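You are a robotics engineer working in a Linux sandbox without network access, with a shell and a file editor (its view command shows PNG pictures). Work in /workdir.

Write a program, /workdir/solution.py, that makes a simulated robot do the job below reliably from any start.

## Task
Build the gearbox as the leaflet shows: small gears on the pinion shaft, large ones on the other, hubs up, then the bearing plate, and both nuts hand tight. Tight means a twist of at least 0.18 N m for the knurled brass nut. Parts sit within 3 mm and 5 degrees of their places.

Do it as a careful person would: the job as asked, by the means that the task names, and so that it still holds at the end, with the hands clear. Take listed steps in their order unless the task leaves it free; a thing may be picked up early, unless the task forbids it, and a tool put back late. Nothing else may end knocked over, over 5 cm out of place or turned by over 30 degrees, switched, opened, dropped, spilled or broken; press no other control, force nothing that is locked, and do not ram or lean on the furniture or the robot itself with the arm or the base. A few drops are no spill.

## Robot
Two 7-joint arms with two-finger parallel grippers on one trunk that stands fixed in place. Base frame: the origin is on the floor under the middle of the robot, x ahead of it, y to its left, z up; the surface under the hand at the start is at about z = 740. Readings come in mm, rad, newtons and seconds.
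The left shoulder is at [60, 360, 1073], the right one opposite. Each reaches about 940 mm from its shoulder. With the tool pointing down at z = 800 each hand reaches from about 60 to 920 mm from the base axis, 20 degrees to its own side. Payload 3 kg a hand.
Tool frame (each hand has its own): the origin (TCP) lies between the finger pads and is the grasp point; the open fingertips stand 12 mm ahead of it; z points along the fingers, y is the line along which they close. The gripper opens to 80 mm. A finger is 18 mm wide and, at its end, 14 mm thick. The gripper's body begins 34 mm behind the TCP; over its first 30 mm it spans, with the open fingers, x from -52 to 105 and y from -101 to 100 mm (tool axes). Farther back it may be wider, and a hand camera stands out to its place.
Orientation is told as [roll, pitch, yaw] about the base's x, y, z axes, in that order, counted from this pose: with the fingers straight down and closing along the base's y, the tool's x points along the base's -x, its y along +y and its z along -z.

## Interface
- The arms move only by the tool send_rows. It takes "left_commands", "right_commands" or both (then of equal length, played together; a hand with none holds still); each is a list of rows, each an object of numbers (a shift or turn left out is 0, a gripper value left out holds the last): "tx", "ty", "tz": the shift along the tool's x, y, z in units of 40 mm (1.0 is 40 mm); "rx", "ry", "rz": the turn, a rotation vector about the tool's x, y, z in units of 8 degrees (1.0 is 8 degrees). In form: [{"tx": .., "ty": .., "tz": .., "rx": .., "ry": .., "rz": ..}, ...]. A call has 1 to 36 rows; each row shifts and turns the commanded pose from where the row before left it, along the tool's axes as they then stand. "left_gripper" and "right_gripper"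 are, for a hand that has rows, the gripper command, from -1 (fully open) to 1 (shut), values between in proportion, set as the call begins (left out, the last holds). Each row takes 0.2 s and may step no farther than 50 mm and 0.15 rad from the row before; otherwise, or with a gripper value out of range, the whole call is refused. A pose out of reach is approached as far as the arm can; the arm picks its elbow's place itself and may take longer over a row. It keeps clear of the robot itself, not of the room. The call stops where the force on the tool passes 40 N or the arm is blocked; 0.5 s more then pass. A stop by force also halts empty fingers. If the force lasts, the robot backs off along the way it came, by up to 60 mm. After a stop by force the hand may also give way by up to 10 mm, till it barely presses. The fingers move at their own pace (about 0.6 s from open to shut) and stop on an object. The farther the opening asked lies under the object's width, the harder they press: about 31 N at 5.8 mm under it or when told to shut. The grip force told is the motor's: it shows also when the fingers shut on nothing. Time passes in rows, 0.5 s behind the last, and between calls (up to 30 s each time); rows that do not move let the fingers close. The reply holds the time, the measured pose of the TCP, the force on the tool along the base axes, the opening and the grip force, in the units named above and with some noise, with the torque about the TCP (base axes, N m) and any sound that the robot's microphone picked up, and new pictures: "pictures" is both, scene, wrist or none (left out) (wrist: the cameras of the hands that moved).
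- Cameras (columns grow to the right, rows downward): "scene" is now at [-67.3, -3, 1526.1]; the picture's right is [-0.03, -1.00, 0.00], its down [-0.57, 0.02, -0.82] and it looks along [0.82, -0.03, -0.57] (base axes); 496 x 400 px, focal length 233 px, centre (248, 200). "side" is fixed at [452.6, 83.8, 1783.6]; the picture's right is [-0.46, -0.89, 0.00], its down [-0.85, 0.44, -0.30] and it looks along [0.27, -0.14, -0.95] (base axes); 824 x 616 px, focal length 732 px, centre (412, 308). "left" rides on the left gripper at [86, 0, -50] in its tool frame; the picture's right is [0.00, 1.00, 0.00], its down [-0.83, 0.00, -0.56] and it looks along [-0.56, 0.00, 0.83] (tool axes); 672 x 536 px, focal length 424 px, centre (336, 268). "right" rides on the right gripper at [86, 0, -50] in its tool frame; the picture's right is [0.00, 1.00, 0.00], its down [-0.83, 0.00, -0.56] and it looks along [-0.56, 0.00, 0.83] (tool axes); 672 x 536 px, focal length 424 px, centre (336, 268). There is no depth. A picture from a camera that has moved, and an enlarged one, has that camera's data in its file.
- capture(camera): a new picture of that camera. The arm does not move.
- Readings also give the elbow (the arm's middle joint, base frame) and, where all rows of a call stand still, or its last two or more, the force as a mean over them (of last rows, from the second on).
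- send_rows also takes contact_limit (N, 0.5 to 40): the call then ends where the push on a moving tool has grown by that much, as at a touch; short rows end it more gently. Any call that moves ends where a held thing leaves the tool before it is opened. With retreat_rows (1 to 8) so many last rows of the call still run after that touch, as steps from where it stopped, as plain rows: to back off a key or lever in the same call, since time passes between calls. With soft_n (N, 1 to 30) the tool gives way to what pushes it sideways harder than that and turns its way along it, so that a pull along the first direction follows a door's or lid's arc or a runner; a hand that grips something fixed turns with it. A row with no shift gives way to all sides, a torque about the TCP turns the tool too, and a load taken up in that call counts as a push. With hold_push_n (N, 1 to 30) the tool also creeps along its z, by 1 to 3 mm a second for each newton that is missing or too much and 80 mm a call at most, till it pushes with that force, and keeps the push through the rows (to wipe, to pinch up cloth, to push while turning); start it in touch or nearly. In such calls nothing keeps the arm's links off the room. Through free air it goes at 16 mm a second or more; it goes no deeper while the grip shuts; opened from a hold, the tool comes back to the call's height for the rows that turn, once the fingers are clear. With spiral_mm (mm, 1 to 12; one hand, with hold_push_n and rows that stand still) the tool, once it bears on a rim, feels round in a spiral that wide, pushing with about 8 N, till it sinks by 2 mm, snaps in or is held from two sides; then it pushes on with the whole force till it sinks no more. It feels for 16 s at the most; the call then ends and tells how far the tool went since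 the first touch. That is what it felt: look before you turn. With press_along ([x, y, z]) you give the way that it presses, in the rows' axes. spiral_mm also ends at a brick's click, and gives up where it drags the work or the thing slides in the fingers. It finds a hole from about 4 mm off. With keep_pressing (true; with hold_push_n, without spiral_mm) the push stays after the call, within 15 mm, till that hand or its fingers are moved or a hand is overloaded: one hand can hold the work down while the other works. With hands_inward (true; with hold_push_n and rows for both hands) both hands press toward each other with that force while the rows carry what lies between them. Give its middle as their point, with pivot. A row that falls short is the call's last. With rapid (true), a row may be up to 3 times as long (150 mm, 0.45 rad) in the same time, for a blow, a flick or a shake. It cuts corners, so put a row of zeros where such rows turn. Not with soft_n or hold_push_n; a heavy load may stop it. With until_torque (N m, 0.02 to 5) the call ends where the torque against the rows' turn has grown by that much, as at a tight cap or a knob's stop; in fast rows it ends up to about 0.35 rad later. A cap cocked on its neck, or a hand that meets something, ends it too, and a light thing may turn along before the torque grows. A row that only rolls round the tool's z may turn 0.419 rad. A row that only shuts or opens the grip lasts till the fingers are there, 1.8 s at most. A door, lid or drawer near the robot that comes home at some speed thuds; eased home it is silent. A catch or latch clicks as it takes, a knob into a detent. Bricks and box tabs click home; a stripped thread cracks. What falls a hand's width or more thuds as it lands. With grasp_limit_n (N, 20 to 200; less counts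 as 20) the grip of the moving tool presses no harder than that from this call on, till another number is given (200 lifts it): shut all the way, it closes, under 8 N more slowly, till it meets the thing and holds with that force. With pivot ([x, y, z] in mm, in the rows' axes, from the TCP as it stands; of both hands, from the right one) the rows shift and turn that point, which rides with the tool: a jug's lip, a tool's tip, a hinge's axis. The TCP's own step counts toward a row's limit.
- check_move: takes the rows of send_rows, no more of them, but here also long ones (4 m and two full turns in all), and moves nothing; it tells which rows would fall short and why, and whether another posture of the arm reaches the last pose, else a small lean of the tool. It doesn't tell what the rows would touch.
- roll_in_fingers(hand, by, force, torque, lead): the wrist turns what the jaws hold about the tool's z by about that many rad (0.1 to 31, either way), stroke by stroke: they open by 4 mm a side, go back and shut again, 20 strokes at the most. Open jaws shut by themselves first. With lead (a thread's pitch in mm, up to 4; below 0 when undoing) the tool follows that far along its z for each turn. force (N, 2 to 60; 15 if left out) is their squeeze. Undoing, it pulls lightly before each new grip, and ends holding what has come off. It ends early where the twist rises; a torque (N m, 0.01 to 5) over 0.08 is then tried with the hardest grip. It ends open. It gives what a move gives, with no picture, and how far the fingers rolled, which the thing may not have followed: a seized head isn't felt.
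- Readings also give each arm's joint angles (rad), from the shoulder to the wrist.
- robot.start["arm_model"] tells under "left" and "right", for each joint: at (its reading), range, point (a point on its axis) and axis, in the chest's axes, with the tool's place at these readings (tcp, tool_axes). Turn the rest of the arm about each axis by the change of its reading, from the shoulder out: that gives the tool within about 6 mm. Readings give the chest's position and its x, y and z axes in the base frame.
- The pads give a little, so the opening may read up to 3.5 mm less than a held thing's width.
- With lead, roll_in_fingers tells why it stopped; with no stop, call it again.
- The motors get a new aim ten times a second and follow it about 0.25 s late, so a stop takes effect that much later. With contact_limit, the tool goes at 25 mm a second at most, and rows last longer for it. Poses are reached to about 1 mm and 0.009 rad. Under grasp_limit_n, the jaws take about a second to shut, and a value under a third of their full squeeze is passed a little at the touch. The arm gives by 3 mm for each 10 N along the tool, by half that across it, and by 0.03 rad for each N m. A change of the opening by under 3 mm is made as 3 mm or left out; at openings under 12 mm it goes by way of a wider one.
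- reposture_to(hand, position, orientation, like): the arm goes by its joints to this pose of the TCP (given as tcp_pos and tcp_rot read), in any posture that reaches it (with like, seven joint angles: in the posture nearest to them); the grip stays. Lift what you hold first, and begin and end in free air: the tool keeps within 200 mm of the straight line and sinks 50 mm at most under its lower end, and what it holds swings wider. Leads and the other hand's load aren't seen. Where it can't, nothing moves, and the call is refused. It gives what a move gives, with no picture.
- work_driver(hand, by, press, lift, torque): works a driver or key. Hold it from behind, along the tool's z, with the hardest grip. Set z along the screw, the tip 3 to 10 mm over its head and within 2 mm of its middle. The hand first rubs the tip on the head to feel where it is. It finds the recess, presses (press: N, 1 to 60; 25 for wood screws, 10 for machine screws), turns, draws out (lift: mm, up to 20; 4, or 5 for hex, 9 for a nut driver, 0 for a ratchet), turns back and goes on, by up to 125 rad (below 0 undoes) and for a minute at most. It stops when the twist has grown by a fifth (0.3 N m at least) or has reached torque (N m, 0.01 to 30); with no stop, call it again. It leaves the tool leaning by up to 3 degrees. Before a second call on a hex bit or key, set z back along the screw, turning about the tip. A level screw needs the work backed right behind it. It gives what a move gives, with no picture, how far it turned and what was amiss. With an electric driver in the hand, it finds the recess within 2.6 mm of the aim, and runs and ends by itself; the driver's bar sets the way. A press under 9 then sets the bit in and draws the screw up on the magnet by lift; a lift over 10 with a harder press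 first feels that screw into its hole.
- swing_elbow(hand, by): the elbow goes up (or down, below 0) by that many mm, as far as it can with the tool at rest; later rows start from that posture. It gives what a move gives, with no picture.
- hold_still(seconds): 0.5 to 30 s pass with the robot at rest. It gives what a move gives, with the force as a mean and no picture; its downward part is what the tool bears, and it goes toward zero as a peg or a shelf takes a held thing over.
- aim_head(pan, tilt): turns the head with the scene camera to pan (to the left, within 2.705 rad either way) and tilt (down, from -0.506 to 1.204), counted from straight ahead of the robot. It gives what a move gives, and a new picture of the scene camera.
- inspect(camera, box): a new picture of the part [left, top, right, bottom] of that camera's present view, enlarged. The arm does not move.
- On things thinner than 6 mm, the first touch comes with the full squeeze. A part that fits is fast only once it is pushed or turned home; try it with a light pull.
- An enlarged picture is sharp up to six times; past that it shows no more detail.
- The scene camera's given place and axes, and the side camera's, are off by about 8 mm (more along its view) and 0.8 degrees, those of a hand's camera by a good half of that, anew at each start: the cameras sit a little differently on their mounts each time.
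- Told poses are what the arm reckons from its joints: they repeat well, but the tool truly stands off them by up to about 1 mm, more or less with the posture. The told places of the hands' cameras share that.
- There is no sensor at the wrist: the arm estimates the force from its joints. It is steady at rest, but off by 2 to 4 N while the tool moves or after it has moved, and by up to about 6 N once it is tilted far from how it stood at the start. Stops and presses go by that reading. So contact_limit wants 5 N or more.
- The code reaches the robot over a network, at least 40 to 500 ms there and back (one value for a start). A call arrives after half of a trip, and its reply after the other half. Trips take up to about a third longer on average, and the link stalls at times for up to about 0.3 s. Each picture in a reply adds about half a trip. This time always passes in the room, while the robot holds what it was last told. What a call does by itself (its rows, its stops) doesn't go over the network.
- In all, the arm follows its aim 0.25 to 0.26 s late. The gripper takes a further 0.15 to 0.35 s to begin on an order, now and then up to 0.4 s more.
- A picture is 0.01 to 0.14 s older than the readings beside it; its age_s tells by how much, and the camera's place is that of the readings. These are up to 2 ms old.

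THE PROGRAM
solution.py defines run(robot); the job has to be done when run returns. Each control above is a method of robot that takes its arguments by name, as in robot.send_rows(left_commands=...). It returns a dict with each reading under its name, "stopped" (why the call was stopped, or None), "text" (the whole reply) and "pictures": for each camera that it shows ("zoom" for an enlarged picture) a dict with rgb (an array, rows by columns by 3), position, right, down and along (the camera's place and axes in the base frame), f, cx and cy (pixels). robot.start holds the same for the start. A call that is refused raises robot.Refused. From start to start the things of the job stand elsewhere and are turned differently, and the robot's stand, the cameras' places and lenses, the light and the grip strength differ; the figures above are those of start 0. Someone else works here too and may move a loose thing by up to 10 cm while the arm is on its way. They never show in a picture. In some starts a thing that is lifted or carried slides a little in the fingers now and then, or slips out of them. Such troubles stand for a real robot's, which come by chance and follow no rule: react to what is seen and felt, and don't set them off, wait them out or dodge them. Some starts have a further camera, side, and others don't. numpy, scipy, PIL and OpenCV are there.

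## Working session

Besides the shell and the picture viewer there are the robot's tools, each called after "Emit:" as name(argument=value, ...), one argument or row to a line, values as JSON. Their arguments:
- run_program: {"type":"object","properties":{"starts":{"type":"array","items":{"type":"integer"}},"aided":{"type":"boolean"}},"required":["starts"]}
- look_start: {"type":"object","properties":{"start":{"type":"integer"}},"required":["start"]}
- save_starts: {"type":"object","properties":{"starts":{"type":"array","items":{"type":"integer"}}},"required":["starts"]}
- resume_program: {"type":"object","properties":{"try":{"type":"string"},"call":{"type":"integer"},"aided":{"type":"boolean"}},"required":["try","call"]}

Start 0 reads:
time_s: 0.0
left_tcp_pos: [477.2, 222.2, 1153.3]
left_tcp_rot: [0.0, 0.0, 0.0]
left_ft_force: [0.0, 0.0, 0.0]
left_ft_torque: [0.0, 0.0, 0.0]
left_gripper_width: 80.0
left_finger_force: 0.0
left_joint angles: [0.161, -0.38, 0.138, 2.253, 0.054, 1.267, 0.272]
left_elbow: [17.0, 354.8, 1397.2]
right_tcp_pos: [560.2, -187.7, 1111.1]
right_tcp_rot: [0.0, 0.0, 0.0]
right_ft_force: [0.0, 0.0, 0.0]
right_ft_torque: [0.0, 0.0, 0.0]
right_gripper_width: 80.0
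right_finger_force: 0.1
right_joint angles: [0.239, -0.084, 0.091, 2.063, 0.009, 1.162, 0.326]
right_elbow: [112.0, -340.2, 1395.0]
chest position: [-0.1, -0.0, 1072.8]
chest axes: [[1.0, 0.0, 0.0], [0.0, 1.0, 0.0], [0.0, 0.0, 1.0]]
head pan, tilt: [-0.031, 0.607]
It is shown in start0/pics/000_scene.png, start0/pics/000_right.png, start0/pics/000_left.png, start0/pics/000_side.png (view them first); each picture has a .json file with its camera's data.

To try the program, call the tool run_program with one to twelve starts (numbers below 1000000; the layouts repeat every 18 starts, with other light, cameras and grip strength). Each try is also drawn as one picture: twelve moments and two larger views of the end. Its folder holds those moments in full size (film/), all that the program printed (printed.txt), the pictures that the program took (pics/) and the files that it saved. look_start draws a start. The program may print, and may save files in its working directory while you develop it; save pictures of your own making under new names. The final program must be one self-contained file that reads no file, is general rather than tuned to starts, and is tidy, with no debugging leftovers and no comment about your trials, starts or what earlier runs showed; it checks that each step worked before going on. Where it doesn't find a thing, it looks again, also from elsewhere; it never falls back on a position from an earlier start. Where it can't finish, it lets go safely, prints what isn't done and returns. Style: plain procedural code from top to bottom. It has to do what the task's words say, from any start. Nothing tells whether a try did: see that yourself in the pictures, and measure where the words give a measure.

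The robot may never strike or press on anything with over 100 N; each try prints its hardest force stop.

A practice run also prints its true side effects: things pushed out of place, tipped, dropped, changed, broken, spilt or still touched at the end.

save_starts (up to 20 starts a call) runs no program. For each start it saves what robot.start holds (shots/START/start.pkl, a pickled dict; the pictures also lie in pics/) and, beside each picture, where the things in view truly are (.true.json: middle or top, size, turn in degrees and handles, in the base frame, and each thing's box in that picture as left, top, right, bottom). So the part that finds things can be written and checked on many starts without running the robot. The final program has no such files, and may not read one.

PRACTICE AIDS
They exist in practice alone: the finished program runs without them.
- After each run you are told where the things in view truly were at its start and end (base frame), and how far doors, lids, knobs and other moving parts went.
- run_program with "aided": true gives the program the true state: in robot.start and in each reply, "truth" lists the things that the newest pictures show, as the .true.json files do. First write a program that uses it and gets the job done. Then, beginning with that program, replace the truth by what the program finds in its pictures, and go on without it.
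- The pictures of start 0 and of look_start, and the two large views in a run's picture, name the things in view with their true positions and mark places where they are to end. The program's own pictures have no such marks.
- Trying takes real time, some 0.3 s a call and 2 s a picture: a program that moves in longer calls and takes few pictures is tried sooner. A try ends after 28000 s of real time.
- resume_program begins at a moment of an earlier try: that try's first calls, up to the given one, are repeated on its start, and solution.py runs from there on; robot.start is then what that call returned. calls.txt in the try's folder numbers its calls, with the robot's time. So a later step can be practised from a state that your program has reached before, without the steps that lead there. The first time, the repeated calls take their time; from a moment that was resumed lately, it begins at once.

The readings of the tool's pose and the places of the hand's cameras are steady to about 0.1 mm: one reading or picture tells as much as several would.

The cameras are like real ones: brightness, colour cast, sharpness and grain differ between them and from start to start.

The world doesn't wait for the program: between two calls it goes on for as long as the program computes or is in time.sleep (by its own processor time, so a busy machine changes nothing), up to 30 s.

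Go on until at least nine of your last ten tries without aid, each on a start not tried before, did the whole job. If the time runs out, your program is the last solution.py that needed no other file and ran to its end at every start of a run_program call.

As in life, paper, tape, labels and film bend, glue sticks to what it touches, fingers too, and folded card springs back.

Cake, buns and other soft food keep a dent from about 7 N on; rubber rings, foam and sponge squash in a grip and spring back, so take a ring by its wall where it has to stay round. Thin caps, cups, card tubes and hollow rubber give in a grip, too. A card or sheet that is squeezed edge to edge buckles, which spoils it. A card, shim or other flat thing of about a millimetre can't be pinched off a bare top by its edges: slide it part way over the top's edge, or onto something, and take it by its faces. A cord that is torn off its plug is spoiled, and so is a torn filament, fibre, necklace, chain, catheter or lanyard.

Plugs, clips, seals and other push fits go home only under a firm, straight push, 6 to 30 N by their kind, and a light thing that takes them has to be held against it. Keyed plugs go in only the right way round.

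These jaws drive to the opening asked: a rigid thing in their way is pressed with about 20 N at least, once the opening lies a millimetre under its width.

```bash
cd /workdir; ls -laR . | head -50; cat start0/pics/*.json; nproc; free -g; python3 -V; python3 -c "import cv2, numpy, scipy; print(cv2.__version__, numpy.__version__, scipy.__version__)"
```

```text
.:
total 16
drwxr-xr-x  4 agent agent 4096 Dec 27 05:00 .
drwxr-xr-x 22 root  root  4096 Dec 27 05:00 ..
drwxr-xr-x  2 agent agent 4096 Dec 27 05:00 pics
drwxr-xr-x  3 agent agent 4096 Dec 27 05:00 start0

./pics:
total 8
drwxr-xr-x 2 agent agent 4096 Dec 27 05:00 .
drwxr-xr-x 4 agent agent 4096 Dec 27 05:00 ..

./start0:
total 12
drwxr-xr-x 3 agent agent 4096 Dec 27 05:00 .
drwxr-xr-x 4 agent agent 4096 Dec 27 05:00 ..
drwxr-xr-x 2 agent agent 4096 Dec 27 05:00 pics

./start0/pics:
total 2104
drwxr-xr-x 2 agent agent   4096 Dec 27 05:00 .
drwxr-xr-x 3 agent agent   4096 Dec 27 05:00 ..
-rw-r--r-- 1 agent agent    195 Jan  1  1970 000_left.json
-rw-r--r-- 1 agent agent 528576 Jan  1  1970 000_left.png
-rw-r--r-- 1 agent agent    196 Jan  1  1970 000_right.json
-rw-r--r-- 1 agent agent 552969 Jan  1  1970 000_right.png
-rw-r--r-- 1 agent agent    195 Jan  1  1970 000_scene.json
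-rw-r--r-- 1 agent agent 304601 Jan  1  1970 000_scene.png
-rw-r--r-- 1 agent agent    195 Jan  1  1970 000_side.json
-rw-r--r-- 1 agent agent 731880 Jan  1  1970 000_side.png
{"position": [390.8, 222.7, 1203.3], "right": [0.0014, 1.0, -0.0012], "down": [0.8277, -0.0005, 0.5612], "along": [0.5612, -0.0018, -0.8277], "f": 424.3, "cx": 336.0, "cy": 268.0, "age_s": 0.029}{"position": [474.0, -187.8, 1161.5], "right": [0.0014, 1.0, -0.0009], "down": [0.8277, -0.0007, 0.5612], "along": [0.5612, -0.0015, -0.8277], "f": 424.3, "cx": 336.0, "cy": 268.0, "age_s": 0.026}{"position": [-67.3, -3.0, 1526.1], "right": [-0.0309, -0.9995, 0.0], "down": [-0.5706, 0.0177, -0.821], "along": [0.8206, -0.0254, -0.5709], "f": 232.7, "cx": 248.0, "cy": 200.0, "age_s": 0.028}{"position": [452.6, 83.8, 1783.6], "right": [-0.463, -0.8864, 0.0], "down": [-0.8451, 0.4414, -0.3016], "along": [0.2673, -0.1396, -0.9534], "f": 732.0, "cx": 412.0, "cy": 308.0, "age_s": 0.024}2
               total        used        free      shared  buff/cache   available
Mem:               3           0           3           0           0           3
Swap:              0           0           0
Python 3.13.15
4.12.0 2.3.5 1.16.1
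```

View /workdir/start0/pics/000_scene.png

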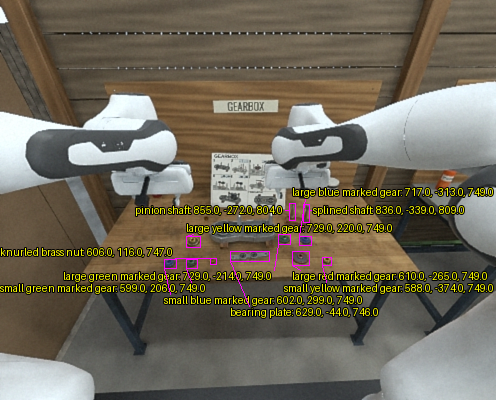

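View /workdir/start0/pics/000_right.png

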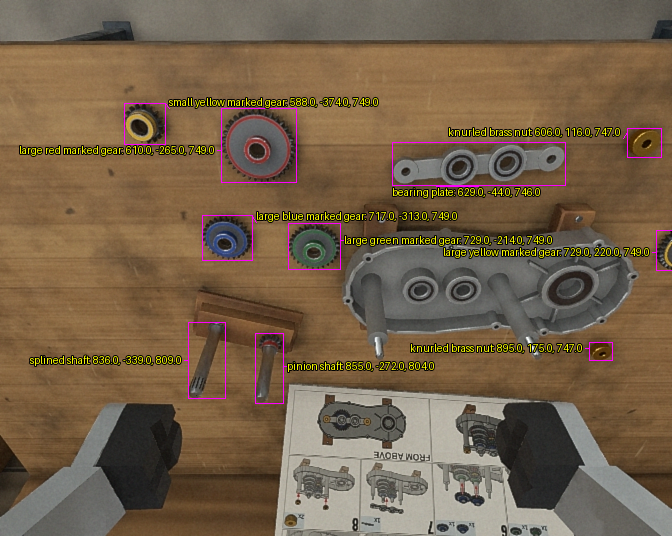

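View /workdir/start0/pics/000_left.png

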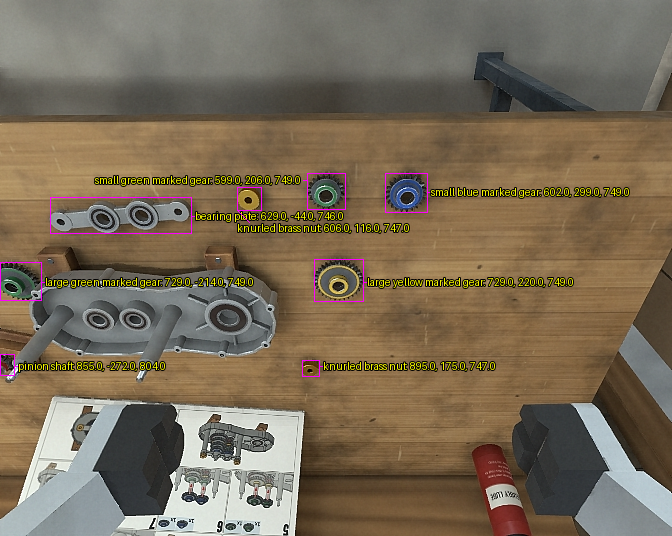

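View /workdir/start0/pics/000_side.png

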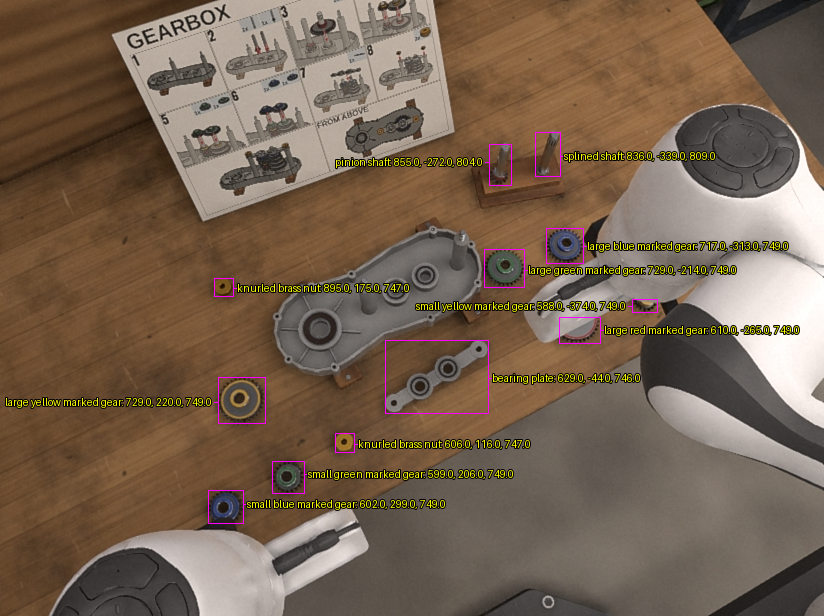

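Emit:
save_starts(
  starts=[0,1,2,3,4,5,6,7,8,9,10,11,12,13,14,15,16,17],
)

```text
shots/0: start.pkl, pics/000_scene.true.json, pics/000_right.true.json, pics/000_left.true.json, pics/000_side.true.json
shots/1: start.pkl, pics/000_scene.true.json, pics/000_right.true.json, pics/000_left.true.json, pics/000_side.true.json
shots/2: start.pkl, pics/000_scene.true.json, pics/000_right.true.json, pics/000_left.true.json, pics/000_side.true.json
shots/3: start.pkl, pics/000_scene.true.json, pics/000_right.true.json, pics/000_left.true.json, pics/000_side.true.json
shots/4: start.pkl, pics/000_scene.true.json, pics/000_right.true.json, pics/000_left.true.json, pics/000_side.true.json
shots/5: start.pkl, pics/000_scene.true.json, pics/000_right.true.json, pics/000_left.true.json, pics/000_side.true.json
shots/6: start.pkl, pics/000_scene.true.json, pics/000_right.true.json, pics/000_left.true.json, pics/000_side.true.json
shots/7: start.pkl, pics/000_scene.true.json, pics/000_right.true.json, pics/000_left.true.json, pics/000_side.true.json
shots/8: start.pkl, pics/000_scene.true.json, pics/000_right.true.json, pics/000_left.true.json, pics/000_side.true.json
shots/9: start.pkl, pics/000_scene.true.json, pics/000_right.true.json, pics/000_left.true.json, pics/000_side.true.json
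shots/10: start.pkl, pics/000_scene.true.json, pics/000_right.true.json, pics/000_left.true.json, pics/000_side.true.json
shots/11: start.pkl, pics/000_scene.true.json, pics/000_right.true.json, pics/000_left.true.json, pics/000_side.true.json
shots/12: start.pkl, pics/000_scene.true.json, pics/000_right.true.json, pics/000_left.true.json, pics/000_side.true.json
shots/13: start.pkl, pics/000_scene.true.json, pics/000_right.true.json, pics/000_left.true.json, pics/000_side.true.json
shots/14: start.pkl, pics/000_scene.true.json, pics/000_right.true.json, pics/000_left.true.json, pics/000_side.true.json
shots/15: start.pkl, pics/000_scene.true.json, pics/000_right.true.json, pics/000_left.true.json, pics/000_side.true.json
shots/16: start.pkl, pics/000_scene.true.json, pics/000_right.true.json, pics/000_left.true.json, pics/000_side.true.json
shots/17: start.pkl, pics/000_scene.true.json, pics/000_right.true.json, pics/000_left.true.json, pics/000_side.true.json
```

Emit:
look_start(
  start=1,
)

```text
time_s: 0.0
left_tcp_pos: [573.2, 306.9, 1142.8]
left_tcp_rot: [0.0, 0.0, -0.002]
left_ft_force: [0.0, 0.0, 0.0]
left_ft_torque: [0.0, 0.0, 0.0]
left_gripper_width: 80.0
left_finger_force: 0.0
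left_joint angles: [0.044, -0.138, 0.056, 2.042, 0.009, 1.239, 0.094]
left_elbow: [98.2, 353.9, 1397.0]
right_tcp_pos: [628.6, -265.6, 1099.3]
right_tcp_rot: [0.0, 0.0, 0.0]
right_ft_force: [0.0, 0.0, 0.0]
right_ft_torque: [0.0, 0.0, 0.0]
right_gripper_width: 80.0
right_finger_force: 0.0
right_joint angles: [0.086, 0.066, 0.08, 1.913, -0.005, 1.164, 0.169]
right_elbow: [162.1, -344.8, 1382.8]
chest position: [0.2, -0.0, 1072.9]
chest axes: [[1.0, 0.0, 0.0], [0.0, 1.0, 0.0], [0.0, 0.0, 1.0]]
head pan, tilt: [-0.063, 0.754]
pictures: runs/002_start1/pics/000_scene.png, runs/002_start1/pics/000_right.png, runs/002_start1/pics/000_left.png, runs/002_start1/pics/000_side.png
```

```bash
cd /workdir; ls shots/0 shots/0/pics; for f in shots/0/pics/*.true.json; do echo $f; cat $f; echo; done; python3 -c "
import pickle
d=pickle.load(open('shots/0/start.pkl','rb'))
for k,v in d.items():
    if k=='pictures':
        for c,p in v.items(): print(c,{a:(b if a!='rgb' else b.shape) for a,b in p.items()})
    else: print(k,repr(v))
"
```

```text
shots/0:
pics
start.pkl

shots/0/pics:
000_left.json
000_left.png
000_left.true.json
000_right.json
000_right.png
000_right.true.json
000_scene.json
000_scene.png
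000_scene.true.json
000_side.json
000_side.png
000_side.true.json
shots/0/pics/000_left.true.json
{"time_s": 0.0, "things": [{"name": "pinion shaft", "centre": [855.0, -272.0, 804.0], "size": [29.0, 30.0, 112.0], "yaw": -106.0, "tilt": 0, "foot_top_z": [748.0, 860.0], "box": [0, 354, 14, 375]}, {"name": "splined shaft", "centre": [836.0, -339.0, 809.0], "size": [21.0, 21.0, 122.0], "yaw": -106.0, "tilt": 0, "foot_top_z": [748.0, 870.0]}, {"name": "large red marked gear", "centre": [610.0, -265.0, 749.0], "size": [74.0, 74.0, 18.0], "yaw": -63.0, "tilt": 0, "foot_top_z": [740.0, 758.0]}, {"name": "large yellow marked gear", "centre": [729.0, 220.0, 749.0], "size": [65.0, 66.0, 18.0], "yaw": -114.0, "tilt": 0, "foot_top_z": [740.0, 758.0], "box": [314, 259, 363, 301]}, {"name": "small yellow marked gear", "centre": [588.0, -374.0, 749.0], "size": [37.0, 38.0, 18.0], "yaw": 106.0, "tilt": 0, "foot_top_z": [740.0, 758.0]}, {"name": "large green marked gear", "centre": [729.0, -214.0, 749.0], "size": [60.0, 60.0, 18.0], "yaw": -147.0, "tilt": 0, "foot_top_z": [740.0, 758.0], "box": [0, 262, 41, 300]}, {"name": "small green marked gear", "centre": [599.0, 206.0, 749.0], "size": [44.0, 44.0, 18.0], "yaw": 134.0, "tilt": 0, "foot_top_z": [740.0, 758.0], "box": [307, 173, 345, 209]}, {"name": "large blue marked gear", "centre": [717.0, -313.0, 749.0], "size": [56.0, 55.0, 18.0], "yaw": -157.0, "tilt": 0, "foot_top_z": [740.0, 758.0]}, {"name": "small blue marked gear", "centre": [602.0, 299.0, 749.0], "size": [48.0, 47.0, 18.0], "yaw": 171.0, "tilt": 0, "foot_top_z": [740.0, 758.0], "box": [385, 173, 427, 212]}, {"name": "bearing plate", "centre": [629.0, -44.0, 746.0], "size": [172.0, 38.0, 12.0], "yaw": -85.0, "tilt": 0, "foot_top_z": [740.0, 752.0], "box": [50, 197, 191, 233]},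 {"name": "knurled brass nut", "centre": [606.0, 116.0, 747.0], "size": [26.0, 26.0, 14.0], "yaw": -13.0, "tilt": 0, "foot_top_z": [740.0, 754.0], "box": [237, 187, 261, 210]}, {"name": "knurled brass nut", "centre": [895.0, 175.0, 747.0], "size": [26.0, 26.0, 14.0], "yaw": -5.0, "tilt": 0, "foot_top_z": [740.0, 754.0], "box": [302, 360, 319, 376]}]}
shots/0/pics/000_right.true.json
{"time_s": 0.0, "things": [{"name": "pinion shaft", "centre": [855.0, -272.0, 804.0], "size": [29.0, 30.0, 112.0], "yaw": -106.0, "tilt": 0, "foot_top_z": [748.0, 860.0], "box": [255, 333, 283, 403]}, {"name": "splined shaft", "centre": [836.0, -339.0, 809.0], "size": [21.0, 21.0, 122.0], "yaw": -106.0, "tilt": 0, "foot_top_z": [748.0, 870.0], "box": [188, 322, 225, 398]}, {"name": "large red marked gear", "centre": [610.0, -265.0, 749.0], "size": [74.0, 74.0, 18.0], "yaw": -63.0, "tilt": 0, "foot_top_z": [740.0, 758.0], "box": [221, 108, 296, 182]}, {"name": "large yellow marked gear", "centre": [729.0, 220.0, 749.0], "size": [65.0, 66.0, 18.0], "yaw": -114.0, "tilt": 0, "foot_top_z": [740.0, 758.0], "box": [656, 230, 672, 270]}, {"name": "small yellow marked gear", "centre": [588.0, -374.0, 749.0], "size": [37.0, 38.0, 18.0], "yaw": 106.0, "tilt": 0, "foot_top_z": [740.0, 758.0], "box": [124, 103, 165, 144]}, {"name": "large green marked gear", "centre": [729.0, -214.0, 749.0], "size": [60.0, 60.0, 18.0], "yaw": -147.0, "tilt": 0, "foot_top_z": [740.0, 758.0], "box": [288, 223, 340, 269]}, {"name": "small green marked gear", "centre": [599.0, 206.0, 749.0], "size": [44.0, 44.0, 18.0], "yaw": 134.0, "tilt": 0, "foot_top_z": [740.0, 758.0]}, {"name": "large blue marked gear", "centre": [717.0, -313.0, 749.0], "size": [56.0, 55.0, 18.0], "yaw": -157.0, "tilt": 0, "foot_top_z": [740.0, 758.0],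 "box": [202, 215, 252, 260]}, {"name": "small blue marked gear", "centre": [602.0, 299.0, 749.0], "size": [48.0, 47.0, 18.0], "yaw": 171.0, "tilt": 0, "foot_top_z": [740.0, 758.0]}, {"name": "bearing plate", "centre": [629.0, -44.0, 746.0], "size": [172.0, 38.0, 12.0], "yaw": -85.0, "tilt": 0, "foot_top_z": [740.0, 752.0], "box": [392, 142, 565, 185]}, {"name": "knurled brass nut", "centre": [606.0, 116.0, 747.0], "size": [26.0, 26.0, 14.0], "yaw": -13.0, "tilt": 0, "foot_top_z": [740.0, 754.0], "box": [627, 128, 661, 157]}, {"name": "knurled brass nut", "centre": [895.0, 175.0, 747.0], "size": [26.0, 26.0, 14.0], "yaw": -5.0, "tilt": 0, "foot_top_z": [740.0, 754.0], "box": [589, 342, 612, 360]}]}
shots/0/pics/000_scene.true.json
{"time_s": 0.0, "things": [{"name": "pinion shaft", "centre": [855.0, -272.0, 804.0], "size": [29.0, 30.0, 112.0], "yaw": -106.0, "tilt": 0, "foot_top_z": [748.0, 860.0], "box": [289, 203, 295, 220]}, {"name": "splined shaft", "centre": [836.0, -339.0, 809.0], "size": [21.0, 21.0, 122.0], "yaw": -106.0, "tilt": 0, "foot_top_z": [748.0, 870.0], "box": [303, 204, 309, 222]}, {"name": "large red marked gear", "centre": [610.0, -265.0, 749.0], "size": [74.0, 74.0, 18.0], "yaw": -63.0, "tilt": 0, "foot_top_z": [740.0, 758.0], "box": [292, 251, 309, 265]}, {"name": "large yellow marked gear", "centre": [729.0, 220.0, 749.0], "size": [65.0, 66.0, 18.0], "yaw": -114.0, "tilt": 0, "foot_top_z": [740.0, 758.0], "box": [186, 236, 200, 247]}, {"name": "small yellow marked gear", "centre": [588.0, -374.0, 749.0], "size": [37.0, 38.0, 18.0], "yaw": 106.0, "tilt": 0, "foot_top_z": [740.0, 758.0], "box": [322, 257, 331, 265]}, {"name": "large green marked gear", "centre": [729.0, -214.0, 749.0], "size": [60.0, 60.0, 18.0], "yaw": -147.0, "tilt": 0, "foot_top_z":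 [740.0, 758.0], "box": [278, 234, 290, 244]}, {"name": "small green marked gear", "centre": [599.0, 206.0, 749.0], "size": [44.0, 44.0, 18.0], "yaw": 134.0, "tilt": 0, "foot_top_z": [740.0, 758.0], "box": [186, 259, 197, 268]}, {"name": "large blue marked gear", "centre": [717.0, -313.0, 749.0], "size": [56.0, 55.0, 18.0], "yaw": -157.0, "tilt": 0, "foot_top_z": [740.0, 758.0], "box": [299, 236, 311, 245]}, {"name": "small blue marked gear", "centre": [602.0, 299.0, 749.0], "size": [48.0, 47.0, 18.0], "yaw": 171.0, "tilt": 0, "foot_top_z": [740.0, 758.0], "box": [164, 259, 176, 268]}, {"name": "bearing plate", "centre": [629.0, -44.0, 746.0], "size": [172.0, 38.0, 12.0], "yaw": -85.0, "tilt": 0, "foot_top_z": [740.0, 752.0], "box": [230, 251, 269, 261]}, {"name": "knurled brass nut", "centre": [606.0, 116.0, 747.0], "size": [26.0, 26.0, 14.0], "yaw": -13.0, "tilt": 0, "foot_top_z": [740.0, 754.0], "box": [210, 258, 216, 264]}, {"name": "knurled brass nut", "centre": [895.0, 175.0, 747.0], "size": [26.0, 26.0, 14.0], "yaw": -5.0, "tilt": 0, "foot_top_z": [740.0, 754.0]}]}
shots/0/pics/000_side.true.json
{"time_s": 0.0, "things": [{"name": "pinion shaft", "centre": [855.0, -272.0, 804.0], "size": [29.0, 30.0, 112.0], "yaw": -106.0, "tilt": 0, "foot_top_z": [748.0, 860.0], "box": [489, 144, 511, 185]}, {"name": "splined shaft", "centre": [836.0, -339.0, 809.0], "size": [21.0, 21.0, 122.0], "yaw": -106.0, "tilt": 0, "foot_top_z": [748.0, 870.0], "box": [535, 132, 560, 176]}, {"name": "large red marked gear", "centre": [610.0, -265.0, 749.0], "size": [74.0, 74.0, 18.0], "yaw": -63.0, "tilt": 0, "foot_top_z": [740.0, 758.0], "box": [559, 317, 600, 343]}, {"name": "large yellow marked gear", "centre": [729.0, 220.0, 749.0], "size": [65.0, 66.0, 18.0], "yaw": -114.0, "tilt": 0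, "foot_top_z": [740.0, 758.0], "box": [218, 377, 265, 423]}, {"name": "small yellow marked gear", "centre": [588.0, -374.0, 749.0], "size": [37.0, 38.0, 18.0], "yaw": 106.0, "tilt": 0, "foot_top_z": [740.0, 758.0], "box": [632, 299, 657, 312]}, {"name": "large green marked gear", "centre": [729.0, -214.0, 749.0], "size": [60.0, 60.0, 18.0], "yaw": -147.0, "tilt": 0, "foot_top_z": [740.0, 758.0], "box": [484, 249, 524, 287]}, {"name": "small green marked gear", "centre": [599.0, 206.0, 749.0], "size": [44.0, 44.0, 18.0], "yaw": 134.0, "tilt": 0, "foot_top_z": [740.0, 758.0], "box": [272, 461, 304, 493]}, {"name": "large blue marked gear", "centre": [717.0, -313.0, 749.0], "size": [56.0, 55.0, 18.0], "yaw": -157.0, "tilt": 0, "foot_top_z": [740.0, 758.0], "box": [546, 228, 583, 263]}, {"name": "small blue marked gear", "centre": [602.0, 299.0, 749.0], "size": [48.0, 47.0, 18.0], "yaw": 171.0, "tilt": 0, "foot_top_z": [740.0, 758.0], "box": [208, 490, 243, 523]}, {"name": "bearing plate", "centre": [629.0, -44.0, 746.0], "size": [172.0, 38.0, 12.0], "yaw": -85.0, "tilt": 0, "foot_top_z": [740.0, 752.0], "box": [385, 340, 488, 413]}, {"name": "knurled brass nut", "centre": [606.0, 116.0, 747.0], "size": [26.0, 26.0, 14.0], "yaw": -13.0, "tilt": 0, "foot_top_z": [740.0, 754.0], "box": [335, 433, 354, 452]}, {"name": "knurled brass nut", "centre": [895.0, 175.0, 747.0], "size": [26.0, 26.0, 14.0], "yaw": -5.0, "tilt": 0, "foot_top_z": [740.0, 754.0], "box": [214, 278, 233, 296]}]}
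stopped None
text 'time_s: 0.0\nleft_tcp_pos: [477.2, 222.2, 1153.3]\nleft_tcp_rot: [0.0, 0.0, 0.0]\nleft_ft_force: [0.0, 0.0, 0.0]\nleft_ft_torque: [0.0, 0.0, 0.0]\nleft_gripper_width: 80.0\nleft_finger_force: 0.0\nleft_joint angles: [0.161, -0.38, 0.138, 2.253, 0.054, 1.267, 0.272]\nleft_elbow: [17.0, 354.8, 1397.2]\nright_tcp_pos: [560.2, -187.7, 1111.1]\nright_tcp_rot: [0.0, 0.0, 0.0]\nright_ft_force: [0.0, 0.0, 0.0]\nright_ft_torque: [0.0, 0.0, 0.0]\nright_gripper_width: 80.0\nright_finger_force: 0.1\nright_joint angles: [0.239, -0.084, 0.091, 2.063, 0.009, 1.162, 0.326]\nright_elbow: [112.0, -340.2, 1395.0]\nchest position: [-0.1, -0.0, 1072.8]\nchest axes: [[1.0, 0.0, 0.0], [0.0, 1.0, 0.0], [0.0, 0.0, 1.0]]\nhead pan, tilt: [-0.031, 0.607]'
time_s 0.0
left_tcp_pos [477.2, 222.2, 1153.3]
left_tcp_rot [0.0, 0.0, 0.0]
left_ft_force [0.0, 0.0, 0.0]
left_ft_torque [0.0, 0.0, 0.0]
left_gripper_width 80.0
left_finger_force 0.0
left_joint angles [0.161, -0.38, 0.138, 2.253, 0.054, 1.267, 0.272]
left_elbow [17.0, 354.8, 1397.2]
right_tcp_pos [560.2, -187.7, 1111.1]
right_tcp_rot [0.0, 0.0, 0.0]
right_ft_force [0.0, 0.0, 0.0]
right_ft_torque [0.0, 0.0, 0.0]
right_gripper_width 80.0
right_finger_force 0.1
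right_joint angles [0.239, -0.084, 0.091, 2.063, 0.009, 1.162, 0.326]
right_elbow [112.0, -340.2, 1395.0]
chest position [-0.1, -0.0, 1072.8]
chest axes [[1.0, 0.0, 0.0], [0.0, 1.0, 0.0], [0.0, 0.0, 1.0]]
head pan, tilt [-0.031, 0.607]
scene {'position': array([ -67.3,   -3. , 1526.1]), 'right': array([-0.0309, -0.9995,  0.    ]), 'down': array([-0.5706,  0.0177, -0.821 ]), 'along': array([ 0.8206, -0.0254, -0.5709]), 'f': 232.7, 'cx': 248.0, 'cy': 200.0, 'age_s': 0.028, 'rgb': (400, 496, 3)}
right {'position': array([ 474. , -187.8, 1161.5]), 'right': array([ 1.4e-03,  1.0e+00, -9.0e-04]), 'down': array([ 8.277e-01, -7.000e-04,  5.612e-01]), 'along': array([ 0.5612, -0.0015, -0.8277]), 'f': 424.3, 'cx': 336.0, 'cy': 268.0, 'age_s': 0.026, 'rgb': (536, 672, 3)}
left {'position': array([ 390.8,  222.7, 1203.3]), 'right': array([ 0.0014,  1.    , -0.0012]), 'down': array([ 8.277e-01, -5.000e-04,  5.612e-01]), 'along': array([ 0.5612, -0.0018, -0.8277]), 'f': 424.3, 'cx': 336.0, 'cy': 268.0, 'age_s': 0.029, 'rgb': (536, 672, 3)}
side {'position': array([ 452.6,   83.8, 1783.6]), 'right': array([-0.463 , -0.8864,  0.    ]), 'down': array([-0.8451,  0.4414, -0.3016]), 'along': array([ 0.2673, -0.1396, -0.9534]), 'f': 732.0, 'cx': 412.0, 'cy': 308.0, 'age_s': 0.024, 'rgb': (616, 824, 3)}
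arm_model {'left': {'at': [0.16074, -0.38101, 0.13788, 2.25339, 0.05376, 1.26624, 0.2721], 'range': [[-2.86234, 2.86234], [-1.72788, 1.72788], [-2.86234, 2.86234], [0.10472, 3.03687], [-2.86234, 2.86234], [-0.57596, 3.12414], [-3.64774, 2.07694]], 'point': [[60.0, 360.0, 0.0], [60.0, 360.0, 0.0], [-56.0, 378.8, 293.3], [17.1, 355.5, 323.7], [392.4, 245.8, 287.2], [392.4, 245.8, 287.2], [477.2, 222.1, 180.2]], 'axis': [[0.0, 0.0, -1.0], [0.1601, 0.9871, 0.0], [0.3671, -0.0595, -0.9283], [0.2846, 0.9573, 0.0511], [-0.9187, 0.2571, 0.2998], [0.2695, 0.963, 0.0], [-0.0001, 0.0001, 1.0]], 'slides': [False, False, False, False, False, False, False], 'tcp': [477.2, 222.1, 80.2], 'tool_axes': [[-1.0, 0.0008, -0.0001], [0.0008, 1.0, -0.0001], [0.0001, -0.0001, -1.0]]}, 'right': {'at': [0.23859, -0.08412, 0.09058, 2.0635, 0.0082, 1.16169, 0.3262], 'range': [[-2.86234, 2.86234], [-1.72788, 1.72788], [-2.86234, 2.86234], [0.10472, 3.03687], [-2.86234, 2.86234], [-0.57596, 3.12414], [-3.64774, 2.07694]], 'point': [[60.0, -360.0, 0.0], [60.0, -360.0, 0.0], [34.2, -366.3, 314.9], [112.0, -339.7, 321.8], [476.7, -215.8, 244.8], [476.7, -215.8, 244.8], [560.1, -187.7, 137.8]], 'axis': [[0.0, 0.0, 1.0], [-0.2364, 0.9717, 0.0], [-0.0816, -0.0199, 0.9965], [-0.323, 0.9464, -0.0076], [0.8693, 0.2935, -0.3976], [-0.3199, 0.9474, -0.0001], [0.0002, -0.0001, -1.0]], 'slides': [False, False, False, False, False, False, False], 'tcp': [560.1, -187.7, 37.8], 'tool_axes': [[-1.0, 0.0005, -0.0002], [0.0005, 1.0, -0.0001], [0.0002, -0.0001, -1.0]]}}
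```

View /workdir/runs/002_start1/pics/000_side.png

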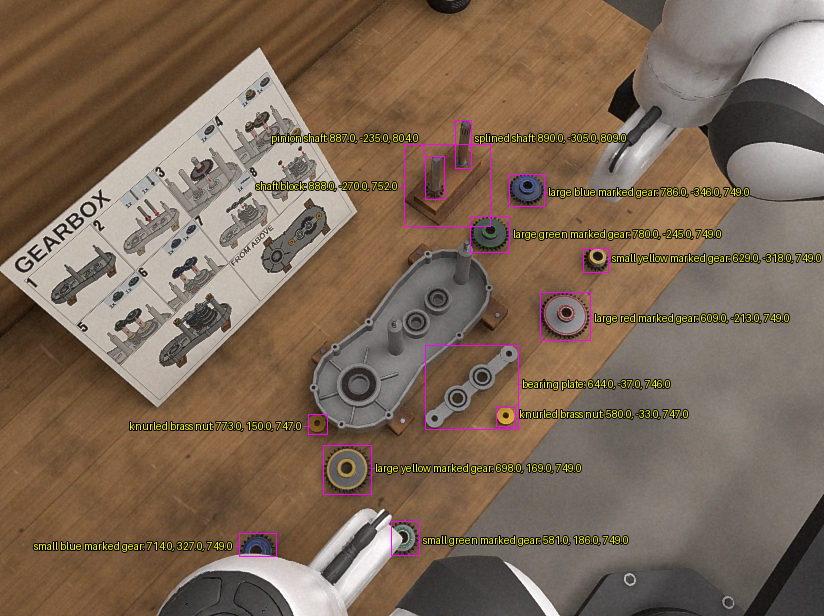

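```bash
cd /workdir; cat > list_truth.py <<'E'
import json,glob,pickle,sys
for s in range(18):
    d=pickle.load(open(f'shots/{s}/start.pkl','rb'))
    th={}
    for f in glob.glob(f'shots/{s}/pics/*.true.json'):
        for t in json.load(open(f))['things']:
            th[(t['name'],tuple(t['centre']))]=t
    print('== start',s,list(d['pictures']),d['left_tcp_pos'],d['right_tcp_pos'],d['chest position'],d['head pan, tilt'],[round(p['f']) for p in d['pictures'].values()])
    print('  '+'; '.join(f"{k[0].replace(' marked gear','')} {[int(c) for c in k[1]]} {int(t['yaw'])}"+(f" sz{t['size']}" if s in(1,2) else '') for k,t in sorted(th.items())))
E
python3 list_truth.py
python3 - <<'E'
from PIL import Image
import os
for k in range(3):
    W=Image.new('RGB',(672*2+0,536*3))
    W=Image.new('RGB',(504*4,402*3))
    for i in range(6):
        s=k*6+i
        for j,c in enumerate(['left','right']):
            im=Image.open(f'/workdir/shots/{s}/pics/000_{c}.png').rotate(180).resize((504,402))
            W.paste(im,(((i%2)*2+j)*504,(i//2)*402))
    W.save(f'/workdir/pics/m{k}.png')
E
```

```text
== start 0 ['scene', 'right', 'left', 'side'] [477.2, 222.2, 1153.3] [560.2, -187.7, 1111.1] [-0.1, -0.0, 1072.8] [-0.031, 0.607] [233, 424, 424, 732]
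  bearing plate [629, -44, 746] -85; knurled brass nut [606, 116, 747] -13; knurled brass nut [895, 175, 747] -5; large blue [717, -313, 749] -157; large green [729, -214, 749] -147; large red [610, -265, 749] -63; large yellow [729, 220, 749] -114; pinion shaft [855, -272, 804] -106; small blue [602, 299, 749] 171; small green [599, 206, 749] 134; small yellow [588, -374, 749] 106; splined shaft [836, -339, 809] -106
== start 1 ['scene', 'right', 'left', 'side'] [573.2, 306.9, 1142.8] [628.6, -265.6, 1099.3] [0.2, -0.0, 1072.9] [-0.063, 0.754] [244, 424, 424, 742]
  bearing plate [644, -37, 746] -98 sz[172.0, 38.0, 12.0]; knurled brass nut [580, -33, 747] 10 sz[26.0, 26.0, 14.0]; knurled brass nut [773, 150, 747] 13 sz[26.0, 26.0, 14.0]; large blue [786, -346, 749] -142 sz[56.0, 55.0, 18.0]; large green [780, -245, 749] -171 sz[60.0, 60.0, 18.0]; large red [609, -213, 749] -58 sz[74.0, 74.0, 18.0]; large yellow [698, 169, 749] -106 sz[65.0, 66.0, 18.0]; pinion shaft [887, -235, 804] -87 sz[29.0, 30.0, 112.0]; shaft block [888, -270, 752] -87 sz[136.0, 72.0, 24.0]; small blue [714, 327, 749] 152 sz[48.0, 47.0, 18.0]; small green [581, 186, 749] 140 sz[44.0, 44.0, 18.0]; small yellow [629, -318, 749] 63 sz[37.0, 38.0, 18.0]; splined shaft [890, -305, 809] -87 sz[21.0, 21.0, 122.0]
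== start 2 ['scene', 'right', 'left', 'side'] [575.3, 198.4, 1132.6] [586.8, -173.9, 1062.7] [-0.0, 0.0, 1072.9] [0.03, 0.775] [199, 424, 424, 736]
  bearing plate [625, -40, 746] -94 sz[172.0, 38.0, 12.0]; knurled brass nut [663, 96, 747] 0 sz[26.0, 26.0, 14.0]; knurled brass nut [757, 246, 747] -9 sz[26.0, 26.0, 14.0]; large blue [725, -373, 749] 167 sz[56.0, 55.0, 18.0]; large green [719, -245, 749] -136 sz[60.0, 60.0, 18.0]; large red [605, -259, 749] -48 sz[74.0, 74.0, 18.0]; large yellow [711, 165, 749] -76 sz[65.0, 66.0, 18.0]; pinion shaft [844, -264, 804] -73 sz[29.0, 30.0, 112.0]; shaft block [854, -297, 752] -73 sz[136.0, 72.0, 24.0]; small blue [750, 320, 749] 140 sz[48.0, 47.0, 18.0]; small green [610, 206, 749] 101 sz[44.0, 44.0, 18.0]; small yellow [577, -361, 749] 85 sz[37.0, 38.0, 18.0]; splined shaft [864, -330, 809] -73 sz[21.0, 21.0, 122.0]
== start 3 ['scene', 'right', 'left', 'side'] [487.1, 192.4, 1054.0] [523.7, -195.6, 1119.8] [-0.1, -0.1, 1072.9] [0.059, 0.565] [213, 424, 424, 784]
  bearing plate [589, -43, 746] -80; knurled brass nut [625, 102, 747] -19; knurled brass nut [706, 267, 747] 18; large blue [698, -392, 749] 177; large green [728, -263, 749] -121; large red [617, -287, 749] -60; large yellow [728, 180, 749] -128; pinion shaft [848, -287, 804] -105; small blue [624, 312, 749] 120; small green [594, 200, 749] 121; small yellow [622, -428, 749] 104; splined shaft [830, -354, 809] -105
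== start 4 ['scene', 'right', 'left', 'side'] [475.5, 252.1, 1046.9] [655.7, -197.3, 1129.2] [0.1, -0.0, 1073.0] [0.021, 0.75] [190, 424, 424, 570]
  bearing plate [630, -28, 746] -104; knurled brass nut [680, 125, 747] 6; knurled brass nut [792, 191, 747] -1; large blue [788, -403, 749] 175; large green [732, -218, 749] -138; large red [604, -246, 749] -57; large yellow [716, 205, 749] -122; pinion shaft [869, -232, 804] -117; shaft block [853, -263, 752] -117; small blue [574, 254, 749] 152; small green [574, 162, 749] 131; small yellow [723, -315, 749] 101; splined shaft [837, -294, 809] -117
== start 5 ['scene', 'right', 'left', 'side'] [616.5, 296.4, 1079.6] [503.7, -256.1, 1073.3] [0.0, 0.0, 1073.2] [-0.058, 0.768] [215, 424, 424, 641]
  bearing plate [588, -26, 746] -92; knurled brass nut [652, 51, 747] 15; knurled brass nut [731, 281, 747] 0; large blue [739, -384, 749] 164; large green [728, -232, 749] -144; large red [617, -220, 749] -68; large yellow [709, 176, 749] -86; pinion shaft [866, -289, 804] -95; small blue [572, 252, 749] 155; small green [621, 168, 749] 122; small yellow [658, -422, 749] 111; splined shaft [860, -359, 809] -95
== start 6 ['scene', 'right', 'left', 'side'] [471.0, 232.7, 1111.8] [578.0, -213.7, 1091.6] [0.1, 0.1, 1072.9] [-0.094, 0.778] [190, 424, 424, 688]
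  bearing plate [581, -60, 746] -74; knurled brass nut [672, 162, 747] 16; knurled brass nut [842, 118, 747] 8; large blue [729, -348, 749] -137; large green [715, -208, 749] -137; large red [610, -239, 749] -86; large yellow [740, 202, 749] -95; pinion shaft [848, -262, 804] -88; shaft block [849, -297, 752] -88; small blue [592, 286, 749] 168; small green [653, 92, 749] 99; small yellow [710, -437, 749] 88; splined shaft [851, -332, 809] -88
== start 7 ['scene', 'right', 'left', 'side'] [572.4, 261.3, 1145.0] [542.8, -291.4, 1149.7] [0.0, -0.1, 1073.1] [-0.054, 0.773] [236, 424, 424, 735]
  bearing plate [615, -134, 746] -59; knurled brass nut [640, 29, 747] 19; knurled brass nut [794, 275, 747] -27; large blue [736, -395, 749] -142; large green [738, -245, 749] -118; large red [621, -278, 749] -81; large yellow [700, 175, 749] -91; pinion shaft [844, -318, 804] -78; small blue [724, 280, 749] 141; small green [609, 217, 749] 101; small yellow [611, -364, 749] 130; splined shaft [859, -386, 809] -78
== start 8 ['scene', 'right', 'left', 'side'] [526.1, 275.5, 1079.2] [567.5, -187.4, 1062.8] [-0.0, 0.0, 1073.0] [0.012, 0.759] [196, 424, 424, 769]
  bearing plate [573, -37, 746] -81; knurled brass nut [688, 13, 747] 21; knurled brass nut [778, 220, 747] -13; large blue [725, -377, 749] -157; large green [735, -238, 749] -161; large red [622, -242, 749] -53; large yellow [706, 182, 749] -89; pinion shaft [841, -244, 804] -95; shaft block [838, -279, 752] -95; small blue [716, 302, 749] 157; small green [602, 210, 749] 136; small yellow [623, -345, 749] 112; splined shaft [835, -314, 809] -95
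== start 9 ['scene', 'right', 'left', 'side'] [611.1, 277.4, 1108.7] [545.1, -287.1, 1085.2] [-0.1, 0.1, 1072.9] [0.0, 0.738] [222, 424, 424, 654]
  bearing plate [591, -54, 746] -78; knurled brass nut [596, 73, 747] -28; knurled brass nut [831, 201, 747] -6; large blue [746, -359, 749] -163; large green [737, -238, 749] -157; large red [609, -250, 749] -81; large yellow [690, 167, 749] -79; pinion shaft [842, -288, 804] -88; small blue [641, 259, 749] 159; small green [573, 165, 749] 125; small yellow [635, -360, 749] 101; splined shaft [845, -358, 809] -88
== start 10 ['scene', 'right', 'left', 'side'] [523.5, 213.9, 1054.9] [485.8, -177.2, 1090.3] [0.0, -0.1, 1072.9] [-0.021, 0.766] [216, 424, 424, 729]
  bearing plate [649, -64, 746] -93; knurled brass nut [554, -9, 747] 10; knurled brass nut [870, 242, 747] 36; large blue [705, -372, 749] -160; large green [773, -217, 749] -156; large red [608, -238, 749] -37; large yellow [728, 193, 749] -105; pinion shaft [836, -325, 804] -89; small blue [652, 300, 749] 164; small green [627, 219, 749] 133; small yellow [579, -403, 749] 89; splined shaft [838, -395, 809] -89
== start 11 ['scene', 'right', 'left', 'side'] [483.6, 217.3, 1065.6] [552.1, -304.5, 1135.9] [0.1, 0.1, 1073.1] [0.023, 0.777] [200, 424, 424, 713]
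  bearing plate [627, -106, 746] -115; knurled brass nut [621, 137, 747] 21; knurled brass nut [866, 121, 747] 30; large blue [741, -362, 749] -165; large green [737, -249, 749] -152; large red [617, -253, 749] -100; large yellow [722, 174, 749] -132; pinion shaft [849, -276, 804] -90; small blue [662, 291, 749] -177; small green [598, 200, 749] 152; small yellow [621, -345, 749] 95; splined shaft [849, -346, 809] -90
== start 12 ['scene', 'right', 'left', 'side'] [599.3, 264.2, 1090.2] [478.8, -194.2, 1133.7] [0.0, 0.0, 1072.9] [-0.096, 0.606] [210, 424, 424, 614]
  bearing plate [626, -37, 746] -103; knurled brass nut [552, 4, 747] 7; knurled brass nut [806, 196, 747] 10; large blue [745, -333, 749] 165; large green [711, -206, 749] -151; large red [607, -278, 749] -68; large yellow [733, 302, 749] -121; pinion shaft [844, -243, 804] -95; small blue [723, 188, 749] 177; small green [645, 173, 749] 149; small yellow [678, -425, 749] 99; splined shaft [837, -313, 809] -95
== start 13 ['scene', 'right', 'left', 'side'] [566.8, 228.2, 1107.6] [529.4, -185.3, 1090.6] [0.0, -0.1, 1073.1] [-0.019, 0.744] [193, 424, 424, 774]
  bearing plate [630, -76, 746] -81; knurled brass nut [606, 131, 747] 20; knurled brass nut [829, 134, 747] 15; large blue [703, -391, 749] -173; large green [717, -218, 749] -154; large red [608, -251, 749] -76; large yellow [722, 210, 749] -132; pinion shaft [853, -258, 804] -105; small blue [735, 332, 749] 128; small green [579, 201, 749] 121; small yellow [616, -358, 749] 68; splined shaft [835, -326, 809] -105
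== start 14 ['scene', 'right', 'left', 'side'] [534.9, 281.2, 1145.3] [499.7, -183.9, 1062.2] [0.2, 0.1, 1073.0] [-0.009, 0.576] [228, 424, 424, 646]
  bearing plate [616, -59, 746] -56; knurled brass nut [631, 78, 747] 25; knurled brass nut [699, 144, 747] -35; large blue [715, -390, 749] -145; large green [729, -203, 749] -159; large red [607, -285, 749] -60; large yellow [718, 251, 749] -129; pinion shaft [859, -258, 804] -110; small blue [605, 265, 749] 164; small green [613, 157, 749] 147; small yellow [587, -387, 749] 87; splined shaft [836, -324, 809] -110
== start 15 ['scene', 'right', 'left', 'side'] [515.1, 262.7, 1062.2] [564.4, -177.7, 1056.3] [0.1, 0.2, 1073.1] [-0.024, 0.763] [191, 424, 424, 675]
  bearing plate [629, -70, 746] -114; knurled brass nut [559, 71, 747] 4; knurled brass nut [839, 212, 747] 1; large blue [753, -378, 749] -138; large green [754, -245, 749] -170; large red [622, -233, 749] -51; large yellow [746, 201, 749] -83; pinion shaft [877, -315, 804] -84; small blue [682, 319, 749] -173; small green [635, 204, 749] 150; small yellow [660, -364, 749] 65; splined shaft [885, -384, 809] -84
== start 16 ['scene', 'right', 'left', 'side'] [532.6, 285.4, 1110.3] [613.7, -243.1, 1136.8] [-0.1, -0.0, 1073.1] [-0.038, 0.744] [232, 424, 424, 816]
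  bearing plate [636, -53, 746] -121; knurled brass nut [615, 83, 747] -5; knurled brass nut [780, 267, 747] 0; large blue [728, -340, 749] -153; large green [727, -205, 749] -169; large red [595, -260, 749] -74; large yellow [719, 183, 749] -77; pinion shaft [884, -173, 804] -87; small blue [721, 337, 749] 130; small green [634, 207, 749] 140; small yellow [639, -381, 749] 122; splined shaft [888, -242, 809] -87
== start 17 ['scene', 'right', 'left', 'side'] [519.0, 270.4, 1150.0] [596.6, -319.3, 1147.8] [0.0, -0.0, 1073.1] [-0.094, 0.759] [210, 424, 424, 647]
  bearing plate [616, -66, 746] -82; knurled brass nut [661, 81, 747] -18; knurled brass nut [844, 211, 747] -33; large blue [739, -341, 749] -160; large green [720, -243, 749] -142; large red [606, -283, 749] -66; large yellow [708, 169, 749] -109; pinion shaft [848, -305, 804] -68; small blue [724, 274, 749] 171; small green [609, 223, 749] 137; small yellow [587, -373, 749] 90; splined shaft [874, -370, 809] -68
```

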